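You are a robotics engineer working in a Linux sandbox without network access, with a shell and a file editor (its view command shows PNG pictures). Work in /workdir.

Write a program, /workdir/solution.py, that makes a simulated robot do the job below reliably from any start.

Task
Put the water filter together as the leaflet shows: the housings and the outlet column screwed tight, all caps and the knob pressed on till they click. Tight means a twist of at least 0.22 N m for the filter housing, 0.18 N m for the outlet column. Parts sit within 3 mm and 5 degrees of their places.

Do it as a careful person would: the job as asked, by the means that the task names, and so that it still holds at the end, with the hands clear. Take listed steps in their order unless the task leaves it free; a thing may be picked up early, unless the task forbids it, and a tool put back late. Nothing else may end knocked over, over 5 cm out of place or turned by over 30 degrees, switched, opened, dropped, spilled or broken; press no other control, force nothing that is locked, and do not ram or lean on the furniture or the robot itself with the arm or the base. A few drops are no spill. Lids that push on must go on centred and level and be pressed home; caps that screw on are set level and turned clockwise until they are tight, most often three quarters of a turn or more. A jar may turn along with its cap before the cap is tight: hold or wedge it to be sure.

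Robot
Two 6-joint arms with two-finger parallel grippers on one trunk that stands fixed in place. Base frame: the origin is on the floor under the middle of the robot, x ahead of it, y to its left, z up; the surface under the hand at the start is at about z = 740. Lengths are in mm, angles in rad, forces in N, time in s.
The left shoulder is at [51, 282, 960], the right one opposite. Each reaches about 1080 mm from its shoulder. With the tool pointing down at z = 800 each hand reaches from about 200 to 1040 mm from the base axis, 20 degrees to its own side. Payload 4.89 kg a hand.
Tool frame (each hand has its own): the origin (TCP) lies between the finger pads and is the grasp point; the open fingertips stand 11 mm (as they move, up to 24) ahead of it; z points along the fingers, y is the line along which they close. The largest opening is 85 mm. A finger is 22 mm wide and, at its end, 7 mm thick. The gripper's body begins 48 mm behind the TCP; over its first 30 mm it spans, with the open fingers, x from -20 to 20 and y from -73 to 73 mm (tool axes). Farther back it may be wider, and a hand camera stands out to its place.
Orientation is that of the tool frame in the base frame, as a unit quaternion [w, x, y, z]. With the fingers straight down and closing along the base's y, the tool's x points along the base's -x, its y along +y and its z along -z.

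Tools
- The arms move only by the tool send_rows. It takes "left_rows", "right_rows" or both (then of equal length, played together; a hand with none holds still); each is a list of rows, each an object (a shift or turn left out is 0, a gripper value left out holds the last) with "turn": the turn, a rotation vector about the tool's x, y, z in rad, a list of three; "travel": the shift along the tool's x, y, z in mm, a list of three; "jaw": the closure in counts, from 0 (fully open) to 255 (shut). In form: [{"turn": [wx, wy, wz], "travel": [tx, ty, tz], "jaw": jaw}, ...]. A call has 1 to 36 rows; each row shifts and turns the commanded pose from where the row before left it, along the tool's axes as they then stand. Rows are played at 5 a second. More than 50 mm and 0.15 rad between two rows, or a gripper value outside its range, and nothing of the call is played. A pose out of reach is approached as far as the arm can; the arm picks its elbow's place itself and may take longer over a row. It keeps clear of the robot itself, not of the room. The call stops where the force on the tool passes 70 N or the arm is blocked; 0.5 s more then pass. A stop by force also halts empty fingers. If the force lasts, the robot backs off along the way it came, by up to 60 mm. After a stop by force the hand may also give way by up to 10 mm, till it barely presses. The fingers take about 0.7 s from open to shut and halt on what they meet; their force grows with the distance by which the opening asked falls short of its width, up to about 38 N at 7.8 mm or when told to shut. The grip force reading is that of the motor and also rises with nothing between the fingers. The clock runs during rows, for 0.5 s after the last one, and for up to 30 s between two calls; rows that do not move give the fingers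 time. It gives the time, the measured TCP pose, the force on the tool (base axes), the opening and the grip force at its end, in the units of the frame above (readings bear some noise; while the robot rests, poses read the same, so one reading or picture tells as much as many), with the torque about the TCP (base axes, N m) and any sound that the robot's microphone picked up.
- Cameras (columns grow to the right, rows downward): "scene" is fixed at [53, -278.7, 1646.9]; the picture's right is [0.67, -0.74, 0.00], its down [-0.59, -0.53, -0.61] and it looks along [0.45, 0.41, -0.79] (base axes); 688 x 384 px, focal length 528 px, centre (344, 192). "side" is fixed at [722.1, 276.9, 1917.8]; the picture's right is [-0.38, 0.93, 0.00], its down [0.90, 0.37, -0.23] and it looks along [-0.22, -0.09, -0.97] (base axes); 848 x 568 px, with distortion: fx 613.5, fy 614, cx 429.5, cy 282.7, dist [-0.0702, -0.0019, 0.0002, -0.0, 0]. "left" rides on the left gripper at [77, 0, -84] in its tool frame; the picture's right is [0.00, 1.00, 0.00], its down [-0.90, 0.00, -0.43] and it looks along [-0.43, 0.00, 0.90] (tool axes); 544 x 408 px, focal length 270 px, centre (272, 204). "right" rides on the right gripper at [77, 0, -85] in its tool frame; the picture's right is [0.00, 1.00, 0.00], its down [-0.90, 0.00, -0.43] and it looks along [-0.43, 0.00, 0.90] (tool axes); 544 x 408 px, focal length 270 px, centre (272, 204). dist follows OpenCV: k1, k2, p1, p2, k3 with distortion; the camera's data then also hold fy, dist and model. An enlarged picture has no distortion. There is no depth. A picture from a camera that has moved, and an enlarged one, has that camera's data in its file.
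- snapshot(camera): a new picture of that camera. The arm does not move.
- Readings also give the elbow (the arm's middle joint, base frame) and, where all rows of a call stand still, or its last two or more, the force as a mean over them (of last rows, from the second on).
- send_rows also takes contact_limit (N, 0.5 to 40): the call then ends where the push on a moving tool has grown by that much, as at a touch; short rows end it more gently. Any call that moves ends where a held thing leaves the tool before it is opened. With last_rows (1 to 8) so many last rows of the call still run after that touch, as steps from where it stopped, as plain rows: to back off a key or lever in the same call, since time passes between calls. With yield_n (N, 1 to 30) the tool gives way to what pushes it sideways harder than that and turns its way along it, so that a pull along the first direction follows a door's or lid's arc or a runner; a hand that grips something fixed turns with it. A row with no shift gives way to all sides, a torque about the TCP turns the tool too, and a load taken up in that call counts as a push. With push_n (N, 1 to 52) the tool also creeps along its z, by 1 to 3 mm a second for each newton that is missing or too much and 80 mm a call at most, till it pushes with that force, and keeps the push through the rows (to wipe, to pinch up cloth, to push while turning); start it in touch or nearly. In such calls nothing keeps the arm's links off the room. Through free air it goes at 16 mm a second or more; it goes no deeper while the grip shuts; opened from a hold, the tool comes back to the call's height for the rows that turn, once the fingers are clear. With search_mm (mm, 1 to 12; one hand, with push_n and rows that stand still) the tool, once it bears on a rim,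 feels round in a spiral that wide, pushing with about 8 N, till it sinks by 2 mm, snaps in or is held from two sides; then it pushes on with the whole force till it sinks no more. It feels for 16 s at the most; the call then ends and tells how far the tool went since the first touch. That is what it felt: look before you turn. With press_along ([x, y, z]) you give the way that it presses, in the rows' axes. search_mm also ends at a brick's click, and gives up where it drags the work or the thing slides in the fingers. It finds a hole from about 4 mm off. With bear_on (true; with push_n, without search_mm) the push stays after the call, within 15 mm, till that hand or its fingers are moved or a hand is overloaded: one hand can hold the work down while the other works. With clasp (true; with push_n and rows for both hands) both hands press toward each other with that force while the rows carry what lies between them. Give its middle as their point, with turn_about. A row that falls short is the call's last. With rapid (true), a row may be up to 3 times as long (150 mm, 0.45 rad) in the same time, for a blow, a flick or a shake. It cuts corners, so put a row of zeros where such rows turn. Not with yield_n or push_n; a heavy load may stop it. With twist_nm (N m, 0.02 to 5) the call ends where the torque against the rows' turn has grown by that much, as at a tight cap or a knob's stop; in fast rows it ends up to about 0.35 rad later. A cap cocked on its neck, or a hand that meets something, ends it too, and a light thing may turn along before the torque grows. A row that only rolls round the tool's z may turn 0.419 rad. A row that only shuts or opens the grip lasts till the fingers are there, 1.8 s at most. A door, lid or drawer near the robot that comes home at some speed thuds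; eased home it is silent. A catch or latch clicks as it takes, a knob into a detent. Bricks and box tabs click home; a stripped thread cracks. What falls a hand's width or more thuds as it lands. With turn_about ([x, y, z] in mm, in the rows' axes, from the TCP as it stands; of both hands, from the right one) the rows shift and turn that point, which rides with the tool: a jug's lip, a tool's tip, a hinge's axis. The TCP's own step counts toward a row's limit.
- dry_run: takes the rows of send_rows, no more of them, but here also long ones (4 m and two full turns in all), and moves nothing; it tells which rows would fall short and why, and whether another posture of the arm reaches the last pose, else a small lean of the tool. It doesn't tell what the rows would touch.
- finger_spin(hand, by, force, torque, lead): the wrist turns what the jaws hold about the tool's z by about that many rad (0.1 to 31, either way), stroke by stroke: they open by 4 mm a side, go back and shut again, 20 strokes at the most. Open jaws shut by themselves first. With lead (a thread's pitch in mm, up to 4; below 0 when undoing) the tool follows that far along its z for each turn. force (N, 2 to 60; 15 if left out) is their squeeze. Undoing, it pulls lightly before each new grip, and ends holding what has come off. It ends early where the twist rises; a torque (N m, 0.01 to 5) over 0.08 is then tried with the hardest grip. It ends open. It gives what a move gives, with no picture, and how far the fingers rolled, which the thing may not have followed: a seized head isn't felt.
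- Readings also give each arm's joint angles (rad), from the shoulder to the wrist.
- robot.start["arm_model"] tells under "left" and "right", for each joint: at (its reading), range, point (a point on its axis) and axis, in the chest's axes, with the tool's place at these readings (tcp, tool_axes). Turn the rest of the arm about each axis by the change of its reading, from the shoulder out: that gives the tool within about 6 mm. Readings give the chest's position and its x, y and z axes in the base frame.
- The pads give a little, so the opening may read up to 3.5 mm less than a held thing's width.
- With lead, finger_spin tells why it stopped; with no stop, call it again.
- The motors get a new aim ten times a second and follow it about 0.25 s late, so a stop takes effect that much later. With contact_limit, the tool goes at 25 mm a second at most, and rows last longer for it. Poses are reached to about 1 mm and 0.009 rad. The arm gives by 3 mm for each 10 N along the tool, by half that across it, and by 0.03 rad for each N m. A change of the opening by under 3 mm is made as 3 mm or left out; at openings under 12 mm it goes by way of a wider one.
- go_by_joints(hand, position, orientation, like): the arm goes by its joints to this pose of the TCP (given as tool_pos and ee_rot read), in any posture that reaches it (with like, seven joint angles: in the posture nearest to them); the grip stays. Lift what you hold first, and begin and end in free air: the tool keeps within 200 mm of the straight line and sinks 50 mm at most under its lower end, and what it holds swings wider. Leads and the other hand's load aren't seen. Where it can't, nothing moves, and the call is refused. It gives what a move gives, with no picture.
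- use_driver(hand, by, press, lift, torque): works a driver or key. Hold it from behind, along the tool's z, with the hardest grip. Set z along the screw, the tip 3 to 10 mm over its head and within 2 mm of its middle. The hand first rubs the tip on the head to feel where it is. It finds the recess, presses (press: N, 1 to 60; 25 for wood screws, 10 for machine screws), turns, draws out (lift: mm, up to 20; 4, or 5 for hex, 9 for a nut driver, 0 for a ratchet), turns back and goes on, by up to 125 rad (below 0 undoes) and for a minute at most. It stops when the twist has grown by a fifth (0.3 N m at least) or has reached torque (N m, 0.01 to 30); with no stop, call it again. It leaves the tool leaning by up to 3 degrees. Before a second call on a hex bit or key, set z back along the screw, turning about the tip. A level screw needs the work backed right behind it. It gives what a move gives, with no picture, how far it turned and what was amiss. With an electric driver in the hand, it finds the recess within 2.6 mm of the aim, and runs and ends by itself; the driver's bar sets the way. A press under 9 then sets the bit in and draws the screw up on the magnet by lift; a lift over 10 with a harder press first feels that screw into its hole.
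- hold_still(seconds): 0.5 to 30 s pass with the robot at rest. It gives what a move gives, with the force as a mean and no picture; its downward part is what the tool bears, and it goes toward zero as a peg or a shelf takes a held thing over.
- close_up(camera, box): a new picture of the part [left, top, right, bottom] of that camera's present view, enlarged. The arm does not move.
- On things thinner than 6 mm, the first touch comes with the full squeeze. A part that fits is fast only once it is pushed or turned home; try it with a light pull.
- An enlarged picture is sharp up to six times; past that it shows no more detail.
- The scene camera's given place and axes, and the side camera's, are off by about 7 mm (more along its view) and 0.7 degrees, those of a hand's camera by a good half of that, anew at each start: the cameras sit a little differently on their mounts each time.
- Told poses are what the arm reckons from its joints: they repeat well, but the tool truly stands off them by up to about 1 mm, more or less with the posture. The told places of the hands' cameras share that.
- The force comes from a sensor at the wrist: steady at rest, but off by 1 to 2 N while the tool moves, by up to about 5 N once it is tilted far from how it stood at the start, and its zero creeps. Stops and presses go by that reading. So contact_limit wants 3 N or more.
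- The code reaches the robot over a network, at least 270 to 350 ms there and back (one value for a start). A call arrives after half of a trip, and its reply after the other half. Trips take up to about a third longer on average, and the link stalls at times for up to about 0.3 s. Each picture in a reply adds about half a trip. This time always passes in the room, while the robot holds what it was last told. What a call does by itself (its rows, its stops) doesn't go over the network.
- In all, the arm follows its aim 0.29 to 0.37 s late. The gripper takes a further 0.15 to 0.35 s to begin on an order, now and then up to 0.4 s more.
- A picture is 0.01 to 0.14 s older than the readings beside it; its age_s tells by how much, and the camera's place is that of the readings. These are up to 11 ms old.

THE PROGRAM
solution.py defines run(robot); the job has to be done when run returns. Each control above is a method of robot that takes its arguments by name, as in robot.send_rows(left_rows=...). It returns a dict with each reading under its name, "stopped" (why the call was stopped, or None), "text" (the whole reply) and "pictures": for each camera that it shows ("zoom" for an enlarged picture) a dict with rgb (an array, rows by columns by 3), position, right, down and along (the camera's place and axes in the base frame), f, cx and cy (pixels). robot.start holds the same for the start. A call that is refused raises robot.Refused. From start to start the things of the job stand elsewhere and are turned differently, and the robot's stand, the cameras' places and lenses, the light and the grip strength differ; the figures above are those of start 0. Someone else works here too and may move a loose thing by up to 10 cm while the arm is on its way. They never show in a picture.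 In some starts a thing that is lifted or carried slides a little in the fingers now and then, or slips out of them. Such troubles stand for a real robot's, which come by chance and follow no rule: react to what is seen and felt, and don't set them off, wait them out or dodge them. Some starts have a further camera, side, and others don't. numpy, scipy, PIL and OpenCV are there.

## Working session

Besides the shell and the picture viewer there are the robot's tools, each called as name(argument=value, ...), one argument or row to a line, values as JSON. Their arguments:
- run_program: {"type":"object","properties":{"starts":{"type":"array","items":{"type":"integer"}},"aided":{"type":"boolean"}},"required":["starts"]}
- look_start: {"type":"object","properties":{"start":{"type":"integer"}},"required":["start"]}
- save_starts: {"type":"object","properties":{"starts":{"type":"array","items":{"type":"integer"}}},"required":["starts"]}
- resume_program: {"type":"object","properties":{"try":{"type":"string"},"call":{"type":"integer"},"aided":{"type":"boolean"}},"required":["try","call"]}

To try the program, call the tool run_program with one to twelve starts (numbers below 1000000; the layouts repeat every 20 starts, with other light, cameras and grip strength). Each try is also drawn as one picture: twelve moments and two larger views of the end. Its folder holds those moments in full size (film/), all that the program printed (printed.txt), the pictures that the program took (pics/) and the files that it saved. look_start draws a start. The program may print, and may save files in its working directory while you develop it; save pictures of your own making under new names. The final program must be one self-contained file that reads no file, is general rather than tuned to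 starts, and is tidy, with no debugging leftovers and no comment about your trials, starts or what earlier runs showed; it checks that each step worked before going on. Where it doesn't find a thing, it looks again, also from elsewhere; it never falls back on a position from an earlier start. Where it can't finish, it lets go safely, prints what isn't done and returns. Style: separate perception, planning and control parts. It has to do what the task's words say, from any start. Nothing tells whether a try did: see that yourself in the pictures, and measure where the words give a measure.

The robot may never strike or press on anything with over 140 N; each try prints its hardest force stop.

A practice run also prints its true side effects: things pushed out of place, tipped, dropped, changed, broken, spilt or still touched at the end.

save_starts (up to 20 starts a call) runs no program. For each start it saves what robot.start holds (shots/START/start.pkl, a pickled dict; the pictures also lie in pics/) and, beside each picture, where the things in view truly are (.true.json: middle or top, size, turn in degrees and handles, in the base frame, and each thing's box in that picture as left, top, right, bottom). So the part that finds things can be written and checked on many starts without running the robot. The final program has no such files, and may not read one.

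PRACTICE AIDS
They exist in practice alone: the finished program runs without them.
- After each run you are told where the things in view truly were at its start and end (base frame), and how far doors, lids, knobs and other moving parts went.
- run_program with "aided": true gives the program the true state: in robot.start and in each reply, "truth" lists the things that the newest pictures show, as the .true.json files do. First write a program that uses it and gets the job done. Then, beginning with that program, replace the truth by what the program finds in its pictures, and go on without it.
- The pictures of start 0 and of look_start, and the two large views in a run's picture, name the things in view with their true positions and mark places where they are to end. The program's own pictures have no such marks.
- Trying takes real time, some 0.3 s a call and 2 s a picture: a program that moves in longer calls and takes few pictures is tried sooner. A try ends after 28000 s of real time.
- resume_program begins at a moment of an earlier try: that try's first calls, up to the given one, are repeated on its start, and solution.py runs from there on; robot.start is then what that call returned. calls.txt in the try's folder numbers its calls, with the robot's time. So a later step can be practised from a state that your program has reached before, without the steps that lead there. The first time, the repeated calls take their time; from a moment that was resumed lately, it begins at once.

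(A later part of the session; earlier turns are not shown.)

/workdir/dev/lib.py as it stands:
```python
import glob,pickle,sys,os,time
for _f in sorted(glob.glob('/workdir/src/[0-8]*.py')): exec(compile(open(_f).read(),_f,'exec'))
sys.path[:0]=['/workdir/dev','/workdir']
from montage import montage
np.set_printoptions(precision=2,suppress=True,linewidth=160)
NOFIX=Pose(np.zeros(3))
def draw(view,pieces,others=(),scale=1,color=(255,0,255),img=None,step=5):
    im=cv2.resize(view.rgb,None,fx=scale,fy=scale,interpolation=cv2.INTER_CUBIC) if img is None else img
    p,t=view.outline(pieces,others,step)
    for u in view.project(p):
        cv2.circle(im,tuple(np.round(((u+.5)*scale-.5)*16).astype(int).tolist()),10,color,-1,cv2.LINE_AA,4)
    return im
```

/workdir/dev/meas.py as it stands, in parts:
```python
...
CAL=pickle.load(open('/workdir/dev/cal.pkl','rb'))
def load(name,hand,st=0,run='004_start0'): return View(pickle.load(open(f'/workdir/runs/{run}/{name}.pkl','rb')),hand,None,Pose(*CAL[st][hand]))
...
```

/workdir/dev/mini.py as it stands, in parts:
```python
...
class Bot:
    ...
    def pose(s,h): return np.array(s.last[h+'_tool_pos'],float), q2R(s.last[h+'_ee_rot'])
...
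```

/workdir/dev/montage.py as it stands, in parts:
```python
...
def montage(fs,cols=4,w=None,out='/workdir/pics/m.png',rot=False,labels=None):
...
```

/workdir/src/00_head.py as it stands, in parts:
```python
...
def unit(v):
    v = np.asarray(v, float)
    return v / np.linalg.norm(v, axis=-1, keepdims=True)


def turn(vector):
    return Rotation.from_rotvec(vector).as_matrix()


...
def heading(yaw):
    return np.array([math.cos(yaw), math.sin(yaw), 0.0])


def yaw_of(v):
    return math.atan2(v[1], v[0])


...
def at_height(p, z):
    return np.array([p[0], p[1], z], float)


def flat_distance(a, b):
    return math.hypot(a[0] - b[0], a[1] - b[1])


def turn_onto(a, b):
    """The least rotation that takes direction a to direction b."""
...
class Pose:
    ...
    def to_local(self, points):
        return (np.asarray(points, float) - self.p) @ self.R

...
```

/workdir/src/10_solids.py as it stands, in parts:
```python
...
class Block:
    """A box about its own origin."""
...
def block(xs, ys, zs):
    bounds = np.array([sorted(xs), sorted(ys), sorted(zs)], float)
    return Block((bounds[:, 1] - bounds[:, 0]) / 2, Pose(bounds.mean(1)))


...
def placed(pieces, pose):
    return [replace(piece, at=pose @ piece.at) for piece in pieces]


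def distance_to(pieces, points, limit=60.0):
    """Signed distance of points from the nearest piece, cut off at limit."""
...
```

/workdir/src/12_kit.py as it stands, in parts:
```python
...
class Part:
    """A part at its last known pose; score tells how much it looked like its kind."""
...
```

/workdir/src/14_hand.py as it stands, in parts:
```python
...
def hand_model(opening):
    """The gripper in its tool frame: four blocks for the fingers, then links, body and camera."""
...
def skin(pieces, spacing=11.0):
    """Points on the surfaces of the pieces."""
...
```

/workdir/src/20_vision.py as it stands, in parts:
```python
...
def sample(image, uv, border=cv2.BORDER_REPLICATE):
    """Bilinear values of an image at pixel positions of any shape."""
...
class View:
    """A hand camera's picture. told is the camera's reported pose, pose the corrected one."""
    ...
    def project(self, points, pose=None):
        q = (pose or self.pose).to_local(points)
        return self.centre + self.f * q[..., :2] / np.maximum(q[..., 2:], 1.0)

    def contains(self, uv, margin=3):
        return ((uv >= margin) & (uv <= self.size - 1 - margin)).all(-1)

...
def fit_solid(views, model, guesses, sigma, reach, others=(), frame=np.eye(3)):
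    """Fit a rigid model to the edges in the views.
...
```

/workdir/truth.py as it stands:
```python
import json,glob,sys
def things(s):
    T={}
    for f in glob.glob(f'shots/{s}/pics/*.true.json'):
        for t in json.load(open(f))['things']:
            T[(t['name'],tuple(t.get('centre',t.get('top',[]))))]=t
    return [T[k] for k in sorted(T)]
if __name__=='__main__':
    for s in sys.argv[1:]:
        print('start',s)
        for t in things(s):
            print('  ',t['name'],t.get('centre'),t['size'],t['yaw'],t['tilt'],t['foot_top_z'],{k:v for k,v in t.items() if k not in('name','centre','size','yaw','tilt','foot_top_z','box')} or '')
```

View /workdir/pics/m.png

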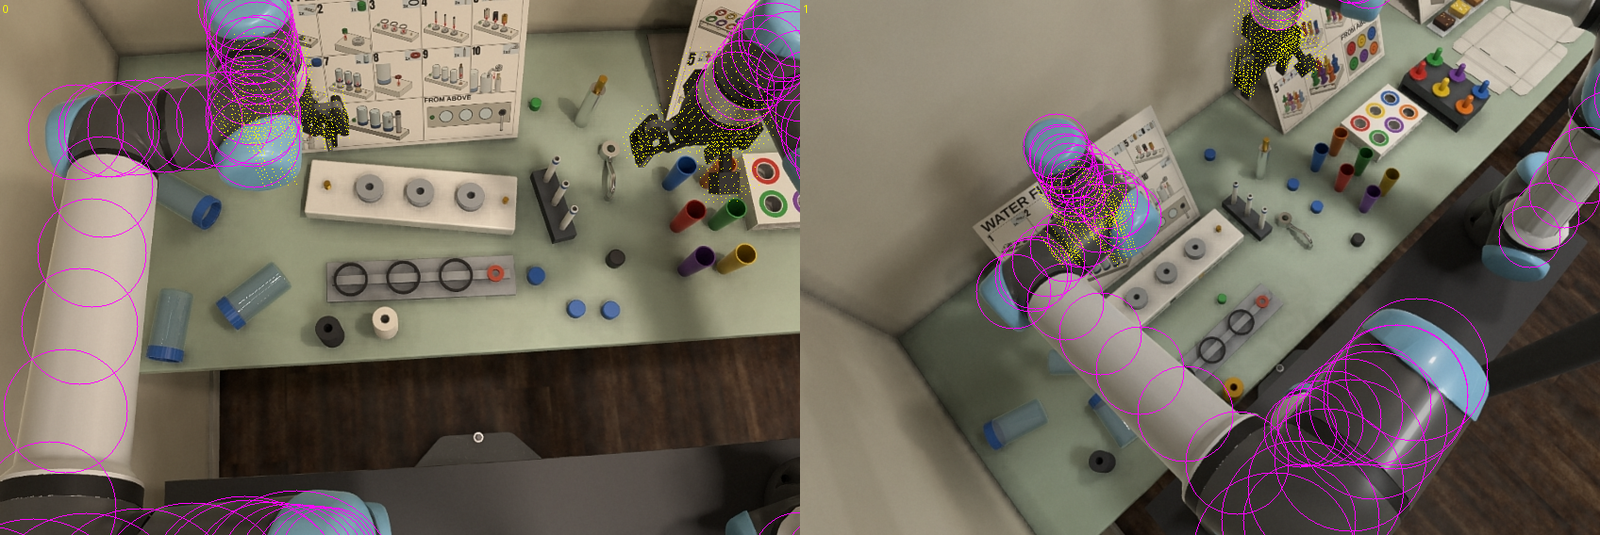

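```bash
cd /workdir && cat > dev/c1.py <<'E'
exec(open('/workdir/dev/meas.py').read())
from truth import things
import collections
S=collections.defaultdict(list)
for st in range(10):
    D=pickle.load(open(f'/workdir/runs/006_start{st}/data.pkl','rb'))
    for h,pic,rd in D['survey']:
        v=View(pic,h,None,Pose(*CAL[st][h])); L=np.log(cv2.GaussianBlur(v.rgb.astype(np.float32),(0,0),.8)+8)
        g=L[...,1]-(L[...,0]+L[...,2])/2; w=L[...,0]-L[...,2]; l=L.mean(2)
        m=(l>np.percentile(l,45))&(g>np.percentile(g,70)); F=np.dstack([g-np.median(g[m]),w-np.median(w[m]),l-np.median(l[m])]).astype(np.float32)
        def add(n,P):
            uv=v.project(np.array(P,float))
            if v.contains(uv,8) and uv[1]<245: S[n].append(sample(F,uv[None])[0])
        for t in things(st):
            c=np.array(t['centre']); n=t['name']; a=heading(math.radians(t['yaw'])); to=unit((v.pose.p-c)*[1,1,0]); side=np.cross(to,UP)
            if 'cartridge' in n:
                add(n+' top',at_height(c,812)+14*side)
                if flat_distance(v.pose.p,c)>150: add(n+' side',c+20*to)
            if 'retainer' in n: add(n,at_height(c,756.5))
            if 'riser' in n and flat_distance(v.pose.p,c)>150: add('band',at_height(c,841.5)+6*to)
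            if 'washer' in n: add(n,at_height(c,761)+10*side)
            if 'seal' in n: add(n,at_height(c,760)+26.4*side); add('rack',at_height(c,746)+15*np.cross(a,UP))
            if 'housing' in n and 'seal' not in n: add('collar',c-48*a+28*unit(v.pose.p-c-a*((v.pose.p-c)@a))); add('clear',c+20*a)
            if 'spout' in n: add('hub',at_height(c,760)-39*heading(math.radians(t['yaw']-90))+12*side)
            if 'base' in n: add('deck',at_height(c,771)+120*a); add('boss',at_height(c,788)-14*a+15*side); add('stud',at_height(c,785)+146*a)
for n,x in sorted(S.items()):
    x=np.percentile(x,[3,15,50,85,97],axis=0); print('%-24s'%n,len(S[n]),'g',x[:,0],'w',x[:,1],'l',x[:,2])
E
python3 dev/c1.py
```

```text
band                     66 g [-0.15 -0.14 -0.12 -0.1  -0.09] w [-0.86 -0.75 -0.44 -0.25 -0.14] l [-0.83 -0.75 -0.6  -0.33 -0.15]
boss                     37 g [-0.1  -0.09 -0.09 -0.08 -0.07] w [-0.07 -0.07 -0.05 -0.04 -0.03] l [-0.17 -0.09 -0.    0.17  0.21]
carbon cartridge side    16 g [-0.13 -0.1  -0.09 -0.07 -0.06] w [-0.08 -0.06 -0.03  0.03  0.09] l [-1.82 -1.55 -1.26 -1.2  -1.16]
carbon cartridge top     21 g [-0.11 -0.1  -0.09 -0.08 -0.07] w [-0.05 -0.05 -0.03  0.01  0.02] l [-1.34 -1.17 -1.01 -0.95 -0.77]
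clear                    59 g [-0.07 -0.05 -0.03 -0.02 -0.02] w [-0.3  -0.28 -0.26 -0.22 -0.17] l [-0.29 -0.24 -0.14 -0.01  0.17]
collar                   44 g [-0.16 -0.15 -0.12 -0.1  -0.09] w [-1.1  -1.04 -0.98 -0.78 -0.69] l [-0.7  -0.58 -0.48 -0.34 -0.23]
deck                     33 g [-0.09 -0.09 -0.08 -0.07 -0.07] w [-0.    0.    0.01  0.03  0.03] l [0.08 0.23 0.31 0.38 0.48]
housing seal             121 g [-0.11 -0.1  -0.09 -0.08 -0.07] w [-0.09 -0.07 -0.04 -0.02  0.01] l [-1.26 -1.15 -0.91 -0.66 -0.52]
hub                      32 g [-0.08 -0.07 -0.06 -0.04 -0.03] w [-0.    0.05  0.09  0.11  0.19] l [-0.56 -0.44 -0.17  0.11  0.4 ]
outlet washer            40 g [-0.37 -0.36 -0.34 -0.34 -0.32] w [0.67 0.8  0.88 0.96 1.01] l [-0.71 -0.59 -0.47 -0.33 -0.19]
rack                     123 g [-0.11 -0.1  -0.09 -0.09 -0.08] w [-0.12 -0.09 -0.07 -0.05 -0.05] l [-0.91 -0.67 -0.49 -0.3  -0.21]
resin cartridge side     18 g [0.27 0.29 0.33 0.34 0.41] w [1.19 1.24 1.32 1.41 1.49] l [-0.99 -0.9  -0.52 -0.38 -0.36]
resin cartridge top      23 g [0.28 0.3  0.33 0.34 0.35] w [1.25 1.31 1.34 1.38 1.44] l [-0.72 -0.46 -0.28 -0.21 -0.08]
retainer cap             76 g [-0.17 -0.15 -0.1  -0.08 -0.06] w [-1.18 -1.12 -1.04 -0.81 -0.54] l [-0.67 -0.52 -0.37 -0.2  -0.03]
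sediment cartridge side  18 g [-0.08 -0.07 -0.07 -0.04 -0.03] w [0.01 0.02 0.05 0.09 0.13] l [-0.3  -0.21 -0.01  0.2   0.23]
sediment cartridge top   23 g [-0.08 -0.08 -0.08 -0.07 -0.06] w [0.02 0.04 0.05 0.07 0.1 ] l [0.   0.18 0.32 0.42 0.47]
stud                     32 g [0.08 0.17 0.25 0.32 0.36] w [0.36 0.98 1.14 1.35 1.41] l [-0.93 -0.87 -0.67 -0.17  0.32]
```

```bash
cd /workdir && cat > src/24_survey.py <<'E'


# --------------------------------------------------------------------------------------
# Perception: what stands where on the table
# --------------------------------------------------------------------------------------

CELL = 2.5
GRID_X, GRID_Y = np.arange(120.0, 1080.0, CELL), np.arange(-620.0, 950.0, CELL)
GRID = np.stack([*np.meshgrid(GRID_X, GRID_Y, indexing="ij"), np.full((len(GRID_X), len(GRID_Y)), TABLE_Z)], -1)
LEAFLET_LEAN, LEAFLET_LENGTH = 0.52, 330.0
CLUTTER_HEIGHT = 112.0


def ramp(value, zero, one):
    return np.clip((value - zero) / (one - zero), 0, 1)


def tones(rgb):
    """Greenness, warmth and lightness of each pixel, on a log scale."""
    log = np.log(cv2.GaussianBlur(rgb.astype(np.float32), (0, 0), 0.8) + 8)
    return log[..., 1] - (log[..., 0] + log[..., 2]) / 2, log[..., 0] - log[..., 2], log.mean(2)


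def table_tone(views):
    """Greenness and warmth of the table top as one camera shows it."""
    green, warm, light = (np.concatenate([t[::3, ::3].ravel() for t in group])
                          for group in zip(*(tones(view.rgb) for view in views)))
    chosen = (light > np.percentile(light, 45)) & (green > np.percentile(green, 70))
    return np.median(green[chosen]), np.median(warm[chosen])


def colour_masks(view, tone):
    """For each named colour how well each pixel matches it, judged against the table's tone."""
    green, warm, light = tones(view.rgb)
    green, warm = green - tone[0], warm - tone[1]
    table = ramp(np.hypot(green / 0.03, warm / 0.12), 1.9, 0.9)
    bare = light[table > 0.9]
    light = light - (np.median(bare) if bare.size > 500 else np.percentile(light, 70))
    grey = ramp(green, -0.025, -0.055) * ramp(green, -0.2, -0.14) * ramp(np.abs(warm), 0.3, 0.2)
    masks = {
        "table": table * ramp(light, -1.2, -0.9),
        "blue": ramp(warm, -0.4, -0.65),
        "bluish": ramp(warm, -0.15, -0.3) * ramp(green, -0.05, -0.09),
        "clear": ramp(warm, -0.08, -0.18) * ramp(green, -0.1, -0.07) * ramp(warm, -0.65, -0.4),
        "green": ramp(green, 0.12, 0.25) * ramp(np.abs(warm), 0.6, 0.4),
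        "yellow": ramp(warm, 0.4, 0.8) * ramp(green, -0.02, 0.1),
        "red": ramp(warm, 0.3, 0.6) * ramp(green, -0.15, -0.25),
        "black": grey * ramp(light, -0.45, -1.05),
        "white": grey * ramp(light, -0.55, -0.2) * ramp(warm, -0.06, -0.02),
        "chrome": ramp(np.hypot(green / 0.03, warm / 0.07), 0.8, 1.7) * ramp(light, -0.9, -0.6)
        * ramp(np.abs(warm - 0.1), 0.3, 0.2) * ramp(green, 0.06, 0.02),
    }
    return {name: mask.astype(np.float32) for name, mask in masks.items()}


def uncovered(view, pieces, spread=3):
    """1 for the pixels that none of the pieces covers."""
    mask = np.ones(view.rgb.shape[:2], np.uint8)
    for piece in pieces:
        points = skin([piece], 25.0)
        if view.pose.to_local(points)[:, 2].min() > 8:
            cv2.fillConvexPoly(mask, cv2.convexHull(view.project(points).round().astype(np.int32)), 0)
    return cv2.erode(mask, np.ones((2 * spread + 1,) * 2, np.uint8), borderValue=1).astype(np.float32)


def stencil(size, yaw, inside):
    """A kernel over the grid that averages the cells for which inside(along, across) holds."""
    line = CELL * np.arange(-math.ceil(size / CELL), math.ceil(size / CELL) + 1)
    x, y = np.meshgrid(line, line, indexing="ij")
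    kernel = inside(x * math.cos(yaw) + y * math.sin(yaw), y * math.cos(yaw) - x * math.sin(yaw))
    return kernel.astype(np.float32) / max(kernel.sum(), 1)


def annulus(inner, outer):
    return stencil(outer, 0, lambda a, b: (np.hypot(a, b) >= inner) & (np.hypot(a, b) <= outer))


def bar(yaw, start, end, half_width):
    size = math.hypot(max(abs(start), abs(end)), half_width)
    return stencil(size, yaw, lambda a, b: (a >= start) & (a <= end) & (np.abs(b) <= half_width))


def bar_margin(yaw, half_length, half_width, gap, breadth):
    def inside(a, b):
        out = np.maximum(np.abs(a) - half_length, np.abs(b) - half_width)
        return (out >= gap) & (out <= gap + breadth)
    return stencil(math.hypot(half_length, half_width) + 1.5 * (gap + breadth), yaw, inside)


def mean_under(plane, kernel):
    return cv2.filter2D(plane, -1, kernel, borderType=cv2.BORDER_CONSTANT)


def best_over(yaws, score):
    scores = np.stack([score(yaw) for yaw in yaws])
    return scores.max(0), np.asarray(yaws)[scores.argmax(0)]


def peaks(score, spacing, least, count):
    """Grid indices of the highest maxima that lie apart from each other."""
    score, found = score.copy(), []
    while len(found) < count and score.max() > least:
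        index = np.unravel_index(score.argmax(), score.shape)
        found.append(index)
        score[np.linalg.norm(GRID - GRID[index], axis=2) < spacing] = -1
    return found


def upright(point, height=0.0, yaw=0.0):
    return Pose(at_height(point, TABLE_Z + height), turn(UP * yaw))


def lying(kind, point, yaw, level=0.0):
    """The pose of a part on its side, its coloured patch over the point and its top toward yaw."""
    axis = heading(yaw)
    foot = at_height(point, TABLE_Z + level + kind.radius) - axis * (kind.patch[1] + kind.patch[2]) / 2
    return Pose(foot, turn_onto(UP, axis))


def footprint_block(cells, height, spread):
    centre, size, degrees = cv2.minAreaRect(GRID[cells][:, :2].astype(np.float32))
    half = np.array([size[0] / 2 + spread, size[1] / 2 + spread, height / 2])
    return Block(half, upright(centre, height / 2, math.radians(degrees)))


class Survey:
    """Wide views of the table, laid over each other on level planes."""

    def __init__(self, views, tone):
        self.views = views
        self.masks = [colour_masks(view, tone[view.hand]) for view in views]
        self.open = [uncovered(view, view.hand_pieces) for view in views]

    def layers(self, colour, height, known=()):
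        """Each view's mask on the plane at that height, and where the view sees that plane."""
        values, seen = [], []
        for view, masks, unhidden in zip(self.views, self.masks, self.open):
            uv = view.project(GRID + UP * height)
            unhidden = unhidden * uncovered(view, known) if known else unhidden
            values.append(sample(masks[colour], uv))
            seen.append((sample(unhidden, uv) > 0.9) & view.contains(uv))
        return np.array(values), np.array(seen)

    def plane(self, colour, height, known=()):
        values, seen = self.layers(colour, height, known)
        return ((values * seen).sum(0) / (seen.sum(0) + 0.15)).astype(np.float32)

    def bare(self, known=()):
        """The cells seen to be bare table, and the cells seen at all."""
        values, seen = self.layers("table", 0.0, known)
        best = cv2.GaussianBlur((values * seen).max(0), (0, 0), 0.8)
        return best > 0.6, seen.any(0)

    def table_top(self):
        """A block for the table as far as it has been seen."""
        labels, count = ndimage.label(ndimage.binary_opening(self.bare()[0], np.ones((5, 5))))
        sizes = ndimage.sum(labels > 0, labels, np.arange(1, count + 1))
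        cells = np.isin(labels, 1 + np.flatnonzero(sizes >= 0.05 * sizes.max()))
        points = GRID[cells]
        front = np.array([(row[0], GRID_Y[j]) for j in range(len(GRID_Y)) if len(row := GRID_X[cells[:, j]])])
        slope = straight_edge(front[front[:, 0] < front[:, 0].min() + 60])[0]
        frame = upright((0, 0), 0, -math.atan(slope))
        local = frame.to_local(points)
        (near, right, _), (far, left, _) = local.min(0), local.max(0)
        return placed([block((near, far), (right, left), (-60, 0))], frame)[0]

    def leaflets(self, table, known):
        """The leaning sheets at the back of the table."""
        bare, _ = self.bare()
        local = table.at.to_local(GRID)
        back = (local[..., 0] > table.half[0] - 300) & (np.abs(local[..., :2]) < table.half[:2]).all(-1)
        covered = ~bare & back & (distance_to(known, GRID + UP * 10) > 6)
        labels, count = ndimage.label(ndimage.binary_opening(covered, np.ones((48, 48))))
        sheets = []
        for label in range(1, count + 1):
            cells = labels == label
            front = np.array([(row[0], GRID_Y[j]) for j in range(len(GRID_Y)) if len(row := GRID_X[cells[:, j]])])
            front = front[front[:, 0] < np.median(front[:, 0]) + 25]
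            slope, offset = straight_edge(front)
            frame = upright((offset - CELL, 0), 0, -math.atan(slope))
            frame = Pose(frame.p, frame.R @ turn((0, LEAFLET_LEAN, 0)))
            sides = front[:, 1].min() - CELL, front[:, 1].max() + CELL
            sheets += placed([block((0, 170), sides, (0, LEAFLET_LENGTH))], frame)
        return sheets

    def clutter(self, table, known, holders):
        """Blocks for whatever else covers the table; holders are (point, height) of low racks."""
        bare, seen = self.bare(known)
        inside = (np.abs(table.at.to_local(GRID)[..., :2]) < table.half[:2] - 6).all(-1)
        covered = ndimage.binary_opening(seen & ~bare & inside, np.ones((4, 4)))
        labels, count = ndimage.label(covered)
        blocks = []
        for label in range(1, count + 1):
            cells = labels == label
            heights = [h for p, h in holders if np.linalg.norm(GRID[cells][:, :2] - p[:2], axis=1).min() < 40]
            blocks.append(footprint_block(cells, max(heights, default=CLUTTER_HEIGHT), 2.0 if heights else 8.0))
        return blocks

    def base_guesses(self, allowed):
        white = self.plane("white", DECK)
        score, yaws = best_over(np.arange(0, math.pi, math.pi / 48), lambda yaw: (
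            mean_under(white, bar_margin(yaw, 180, 50, -22, 18)) - mean_under(white, bar_margin(yaw, 180, 50, 6, 16))))
        return [upright(GRID[i], 0, yaws[i] + flip) for i in peaks(score * allowed, 60, 0.25, 2) for flip in (0, math.pi)]

    def standing_score(self, kind, level, known):
        radius, low, high = kind.patch
        height = level + (low + high) / 2
        if kind is SPOUT:
            hub, arm = self.plane("chrome", level + high, known), self.plane("chrome", level + 27, known)
            score, yaws = best_over(np.arange(0, 2 * math.pi, math.pi / 18), lambda yaw: (
                mean_under(arm, bar(yaw, 30, 85, 4)) - mean_under(arm, bar(yaw, 30, 85, 14))))
            return mean_under(hub, annulus(7, 15)) - mean_under(hub, annulus(21, 30)) + score, yaws
        plane = self.plane("bluish" if kind is RISER else kind.colour, height, known)
        if kind is SEAL:
            around = np.maximum(mean_under(plane, annulus(14, 21)), mean_under(plane, annulus(32, 38)))
            return 2 * (mean_under(plane, annulus(24.5, 28.3)) - around), 0 * plane
        hollow = kind.model[0].bore if kind is WASHER else 0
        around = annulus(radius + 4, radius + 10 + (high - low) / 5)
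        return mean_under(plane, annulus(hollow, radius - 1)) - mean_under(plane, around), 0 * plane

    def lying_score(self, kind, known):
        radius, low, high = kind.patch
        half, middle = (high - low) / 2, (low + high) / 2
        plane = self.plane("bluish" if kind is RISER else kind.colour, kind.radius, known)
        shaft = {HOUSING: "clear", RISER: "white", COLUMN: "chrome"}.get(kind)
        body = self.plane(shaft, kind.radius, known) if shaft else None

        def score(yaw):
            patch = mean_under(plane, bar(yaw, -half, half, radius))
            patch -= mean_under(plane, bar_margin(yaw, half, radius, 4, 8))
            if body is None:
                return patch
            stretch = kind.band[1] - middle, kind.band[2] - middle
            along = 2 * mean_under(body, bar(yaw, *stretch, kind.band[0]))
            along -= mean_under(body, bar(yaw, stretch[0], stretch[1] + 10, kind.band[0] + 12))
            return np.sqrt(np.maximum(patch, 0) * np.maximum(along, 0))
        return best_over(np.arange(0, 2 * math.pi if shaft else math.pi, math.pi / 18), score)

    def candidates(self, kind, allowed, known, fallen=False):
        """Places that look like a part of this kind, the likeliest first."""
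        found, spacing = [], 1.5 * kind.radius + 8
        if kind is HOUSING or (fallen and kind not in (SEAL, WASHER, SPOUT)):
            score, yaws = self.lying_score(kind, known)
            found += [Part(kind, lying(kind, GRID[i], yaws[i]), float(score[i]))
                      for i in peaks(score * allowed, spacing, 0.2, kind.count + 3)]
        levels = {kind.rest, 0.0, DECK} if fallen else {kind.rest} if kind is not HOUSING else ()
        for level in levels:
            score, yaws = self.standing_score(kind, level, known)
            found += [Part(kind, upright(GRID[i], level, yaws[i]), float(score[i]))
                      for i in peaks(score * allowed, spacing, 0.2, kind.count + 3)]
        return sorted(found, key=lambda part: -part.score)


def straight_edge(points):
    """Slope and offset of x over y for points that mostly lie on one straight edge."""
    guess = 0.0, np.median(points[:, 0])
    fit = least_squares(lambda c: points[:, 0] - c[0] * points[:, 1] - c[1], guess, loss="cauchy", f_scale=2.0)
    return fit.x
E
cat > dev/s1.py <<'E'
exec(open('/workdir/dev/meas.py').read())
from truth import things
q2R=lambda q:Rotation.from_quat([q[1],q[2],q[3],q[0]]).as_matrix()
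def topdraw(S,pcs,parts):
    values,seen=S.layers('table',0); best=(values*seen).max(0); im=np.dstack([60+best*150]*3).astype(np.uint8)
    px=lambda P:np.stack([(P[...,1]-GRID_Y[0])/CELL,(P[...,0]-GRID_X[0])/CELL],-1).round().astype(np.int32)
    for p in pcs:
        P=skin([p],20); P=P[P[:,2]>739]
        if len(P): cv2.polylines(im,[cv2.convexHull(px(P))],True,(255,0,0),1)
    for p in parts:
        for pc in p.pieces: cv2.polylines(im,[cv2.convexHull(px(skin([pc],5)))],True,(0,0,255),1)
    return im[::-1,::-1].copy()
ims=[]
if __name__=='__main__':
  for st in map(int,sys.argv[1:]):
    t0=time.time()
    D=pickle.load(open(f'/workdir/runs/006_start{st}/data.pkl','rb')); V=[]
    for h,pic,rd in D['survey']:
        T=Pose(np.array(rd[h+'_tool_pos']),q2R(rd[h+'_ee_rot'])); V.append(View(pic,h,T,Pose(*CAL[st][h]),placed(hand_model(85)[:7],T)))
    S=Survey(V,{h:table_tone([v for v in V if v.hand==h]) for h in HANDS})
    table=S.table_top(); on=(np.abs(table.at.to_local(GRID)[...,:2])<table.half[:2]).all(-1)
    G=S.base_guesses(on); fits=[fit_solid(sorted(V,key=lambda v:flat_distance(v.pose.p+[100,0,0],g.p))[:3],BASE_MODEL,[g],(10,10,3,0,0,.05),10) for g in G]
    B=max(fits,key=lambda f:f.support).pose; known=placed([SLAB]+BASE_MODEL,B)
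    leaf=S.leaflets(table,known); known+=leaf
    print(st,'table x %.0f..%.0f left %.0f'%(table.at.p[0]-table.half[0],table.at.p[0]+table.half[0],table.at.p[1]+table.half[1]),'base',B.p[:2],round(math.degrees(yaw_of(B.R[:,0]))),[round(f.support,2) for f in fits],len(leaf))
    parts=[]; s=''
    for kind in (HOUSING,*CARTRIDGES[::-1],SEAL,WASHER,RISER,COLUMN,RETAINER,INLET_CAP,KNOB,SPOUT):
        pcs=known+[pc for p in parts for pc in p.pieces]
        allowed=on&(distance_to(pcs,GRID+UP*18)>3)
        C=S.candidates(kind,allowed,leaf)
        parts+=C[:kind.count]; s+=' %s:%s|%s'%(kind.name[:5],','.join('%.2f'%c.score for c in C[:kind.count]),'%.2f'%C[kind.count].score if len(C)>kind.count else '-')
    print('  ',s); err=''
    for t in things(st):
        if 'base' in t['name']: continue
        c=np.array(t['centre'])
        if 'spout' in t['name']: c=c-39*heading(math.radians(t['yaw']-90))
        k=[k for k in KINDS if t['name'].endswith(k.name)][0]
        e=min([flat_distance(p.middle,c) for p in parts if p.kind is k] or [999])
        if e>5: err+=' %s %.0f'%(k.name,e)
    cl=S.clutter(table,known+[pc for p in parts for pc in p.pieces],[(p.pose.p,{SEAL:16,WASHER:16,RISER:30}[p.kind]) for p in parts if p.kind.rest])
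    print('   err:',err,'t=%.1f'%(time.time()-t0))
    ims.append(topdraw(S,[table]+known+cl,parts))
  montage(ims,3,628)
E
python3 dev/s1.py 0 1 2 3 4 5 6 7 8
```

```text
0 table x 335..950 left 750 base [600.89 200.71] -93 [0.23, 0.85, 0.24, 0.14] 2
    housi:0.85,0.80,0.74|0.20 resin:0.66|0.55 carbo:0.70|0.43 sedim:0.69|0.65 seal:1.34,1.18,1.11|0.29 outle:0.92|0.56 riser:0.60,0.60,0.57|0.55 outle:0.74|0.63 retai:0.94,0.91,0.87|0.49 inlet:0.96|0.47 knob:0.61|0.55 spout:1.28|0.87
   err:  resin cartridge 14 riser pipe 481 riser pipe 476 riser pipe 476 sediment cartridge 10 t=8.3
1 table x 285..895 left 750 base [581.35 200.28] -86 [0.25, 0.81, 0.17, 0.19] 2
    housi:0.98,0.79,0.75|- resin:0.75|0.63 carbo:0.63|0.38 sedim:0.73|0.67 seal:1.25,1.15,1.12|0.29 outle:0.92|0.58 riser:0.56,0.56,0.56|0.55 outle:0.76|0.62 retai:0.94,0.89,0.88|0.52 inlet:0.92|0.52 knob:0.60|0.58 spout:0.98|0.80
   err:  housing 7 riser pipe 477 riser pipe 469 riser pipe 465 sediment cartridge 10 t=7.9
2 table x 335..948 left 700 base [612.99 153.14] 81 [0.87, 0.32, 0.26, 0.16] 2
    housi:0.99,0.77,0.72|- resin:0.65|0.59 carbo:0.66|0.25 sedim:0.66|0.61 seal:1.35,1.27,1.23|0.24 outle:0.94|0.59 riser:0.61,0.60,0.59|0.59 outle:0.79|0.66 retai:0.95,0.93,0.91|0.50 inlet:0.86|0.61 knob:0.64|0.60 spout:1.18|0.81
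   err:  riser pipe 452 riser pipe 458 riser pipe 468 sediment cartridge 661 t=8.1
3 table x 287..903 left 700 base [600.33 158.17] -83 [0.24, 0.8, 0.11, 0.25] 2
    housi:0.86,0.79,0.67|0.23 resin:0.75|0.60 carbo:0.69|0.25 sedim:0.75|0.62 seal:1.06,0.97,0.88|- outle:0.93|0.55 riser:0.71,0.67,0.62|0.62 outle:0.80|0.70 retai:0.93,0.89,0.84|0.60 inlet:0.94|0.59 knob:0.66|0.65 spout:1.13|0.78
   err:  riser pipe 489 riser pipe 465 riser pipe 445 sediment cartridge 6 t=8.0
4 table x 187..800 left 748 base [491.94 196.32] -90 [0.25, 0.88, 0.14, 0.21] 2
    housi:0.96,0.91,0.79|- resin:0.75|0.59 carbo:0.76|0.41 sedim:0.63|0.59 seal:1.31,1.18,1.09|0.26 outle:0.87|0.63 riser:0.62,0.59,0.58|0.57 outle:0.76|0.73 retai:0.95,0.94,0.93|0.53 inlet:0.93|0.72 knob:0.68|0.40 spout:1.07|0.81
   err:  housing 6 resin cartridge 7 riser pipe 469 riser pipe 468 riser pipe 470 sediment cartridge 839 t=7.9
5 table x 285..901 left 602 base [517.07  57.36] -95 [0.19, 0.86, 0.17, 0.14] 3
    housi:0.92,0.88,0.58|- resin:0.76|0.56 carbo:0.75|0.30 sedim:0.72|0.69 seal:1.14,0.95,0.91|- outle:0.90|0.54 riser:0.78,0.75,0.57|0.56 outle:0.74|0.72 retai:0.93,0.91,0.85|0.58 inlet:0.92|0.65 knob:0.63|0.63 spout:1.31|0.86
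   err:  housing 8 riser pipe 202 riser pipe 162 riser pipe 126 t=8.1
6 table x 285..896 left 748 base [515.07 245.04] -90 [0.19, 0.79, 0.15, 0.19] 2
    housi:0.93,0.70,0.66|- resin:0.74|0.59 carbo:0.71|0.38 sedim:0.69|0.59 seal:1.16,1.16,1.03|0.24 outle:0.90|0.56 riser:0.79,0.78,0.65|0.56 outle:0.73|0.71 retai:0.94,0.87,0.86|0.51 inlet:0.94|0.67 knob:0.65|0.60 spout:1.21|0.83
   err:  housing 12 riser pipe 501 riser pipe 504 riser pipe 490 t=8.0
7 table x 188..800 left 747 base [448.92 236.2 ] -82 [0.26, 0.89, 0.16, 0.21] 3
    housi:0.94,0.78,0.78|- resin:0.73|0.60 carbo:0.51|0.41 sedim:0.65|0.63 seal:1.37,1.34,1.30|0.26 outle:0.87|0.63 riser:0.59,0.57,0.53|0.52 outle:0.78|0.75 retai:0.92,0.91,0.81|0.54 inlet:0.94|0.69 knob:0.63|0.40 spout:1.11|0.84
   err:  housing 6 resin cartridge 6 riser pipe 497 riser pipe 502 riser pipe 510 sediment cartridge 5 t=7.9
8 table x 237..850 left 655 base [552.92 139.38] -91 [0.25, 0.87, 0.16, 0.14] 2
    housi:0.92,0.79,0.71|- resin:0.79|0.77 carbo:0.64|0.24 sedim:0.74|0.69 seal:1.36,1.26,1.21|- outle:0.90|0.57 riser:0.67,0.67,0.64|0.60 outle:0.76|0.73 retai:0.93,0.92,0.92|0.62 inlet:0.94|0.55 knob:0.65|0.59 spout:1.02|0.84
   err:  housing 12 resin cartridge 623 riser pipe 479 riser pipe 479 riser pipe 483 t=8.0
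```

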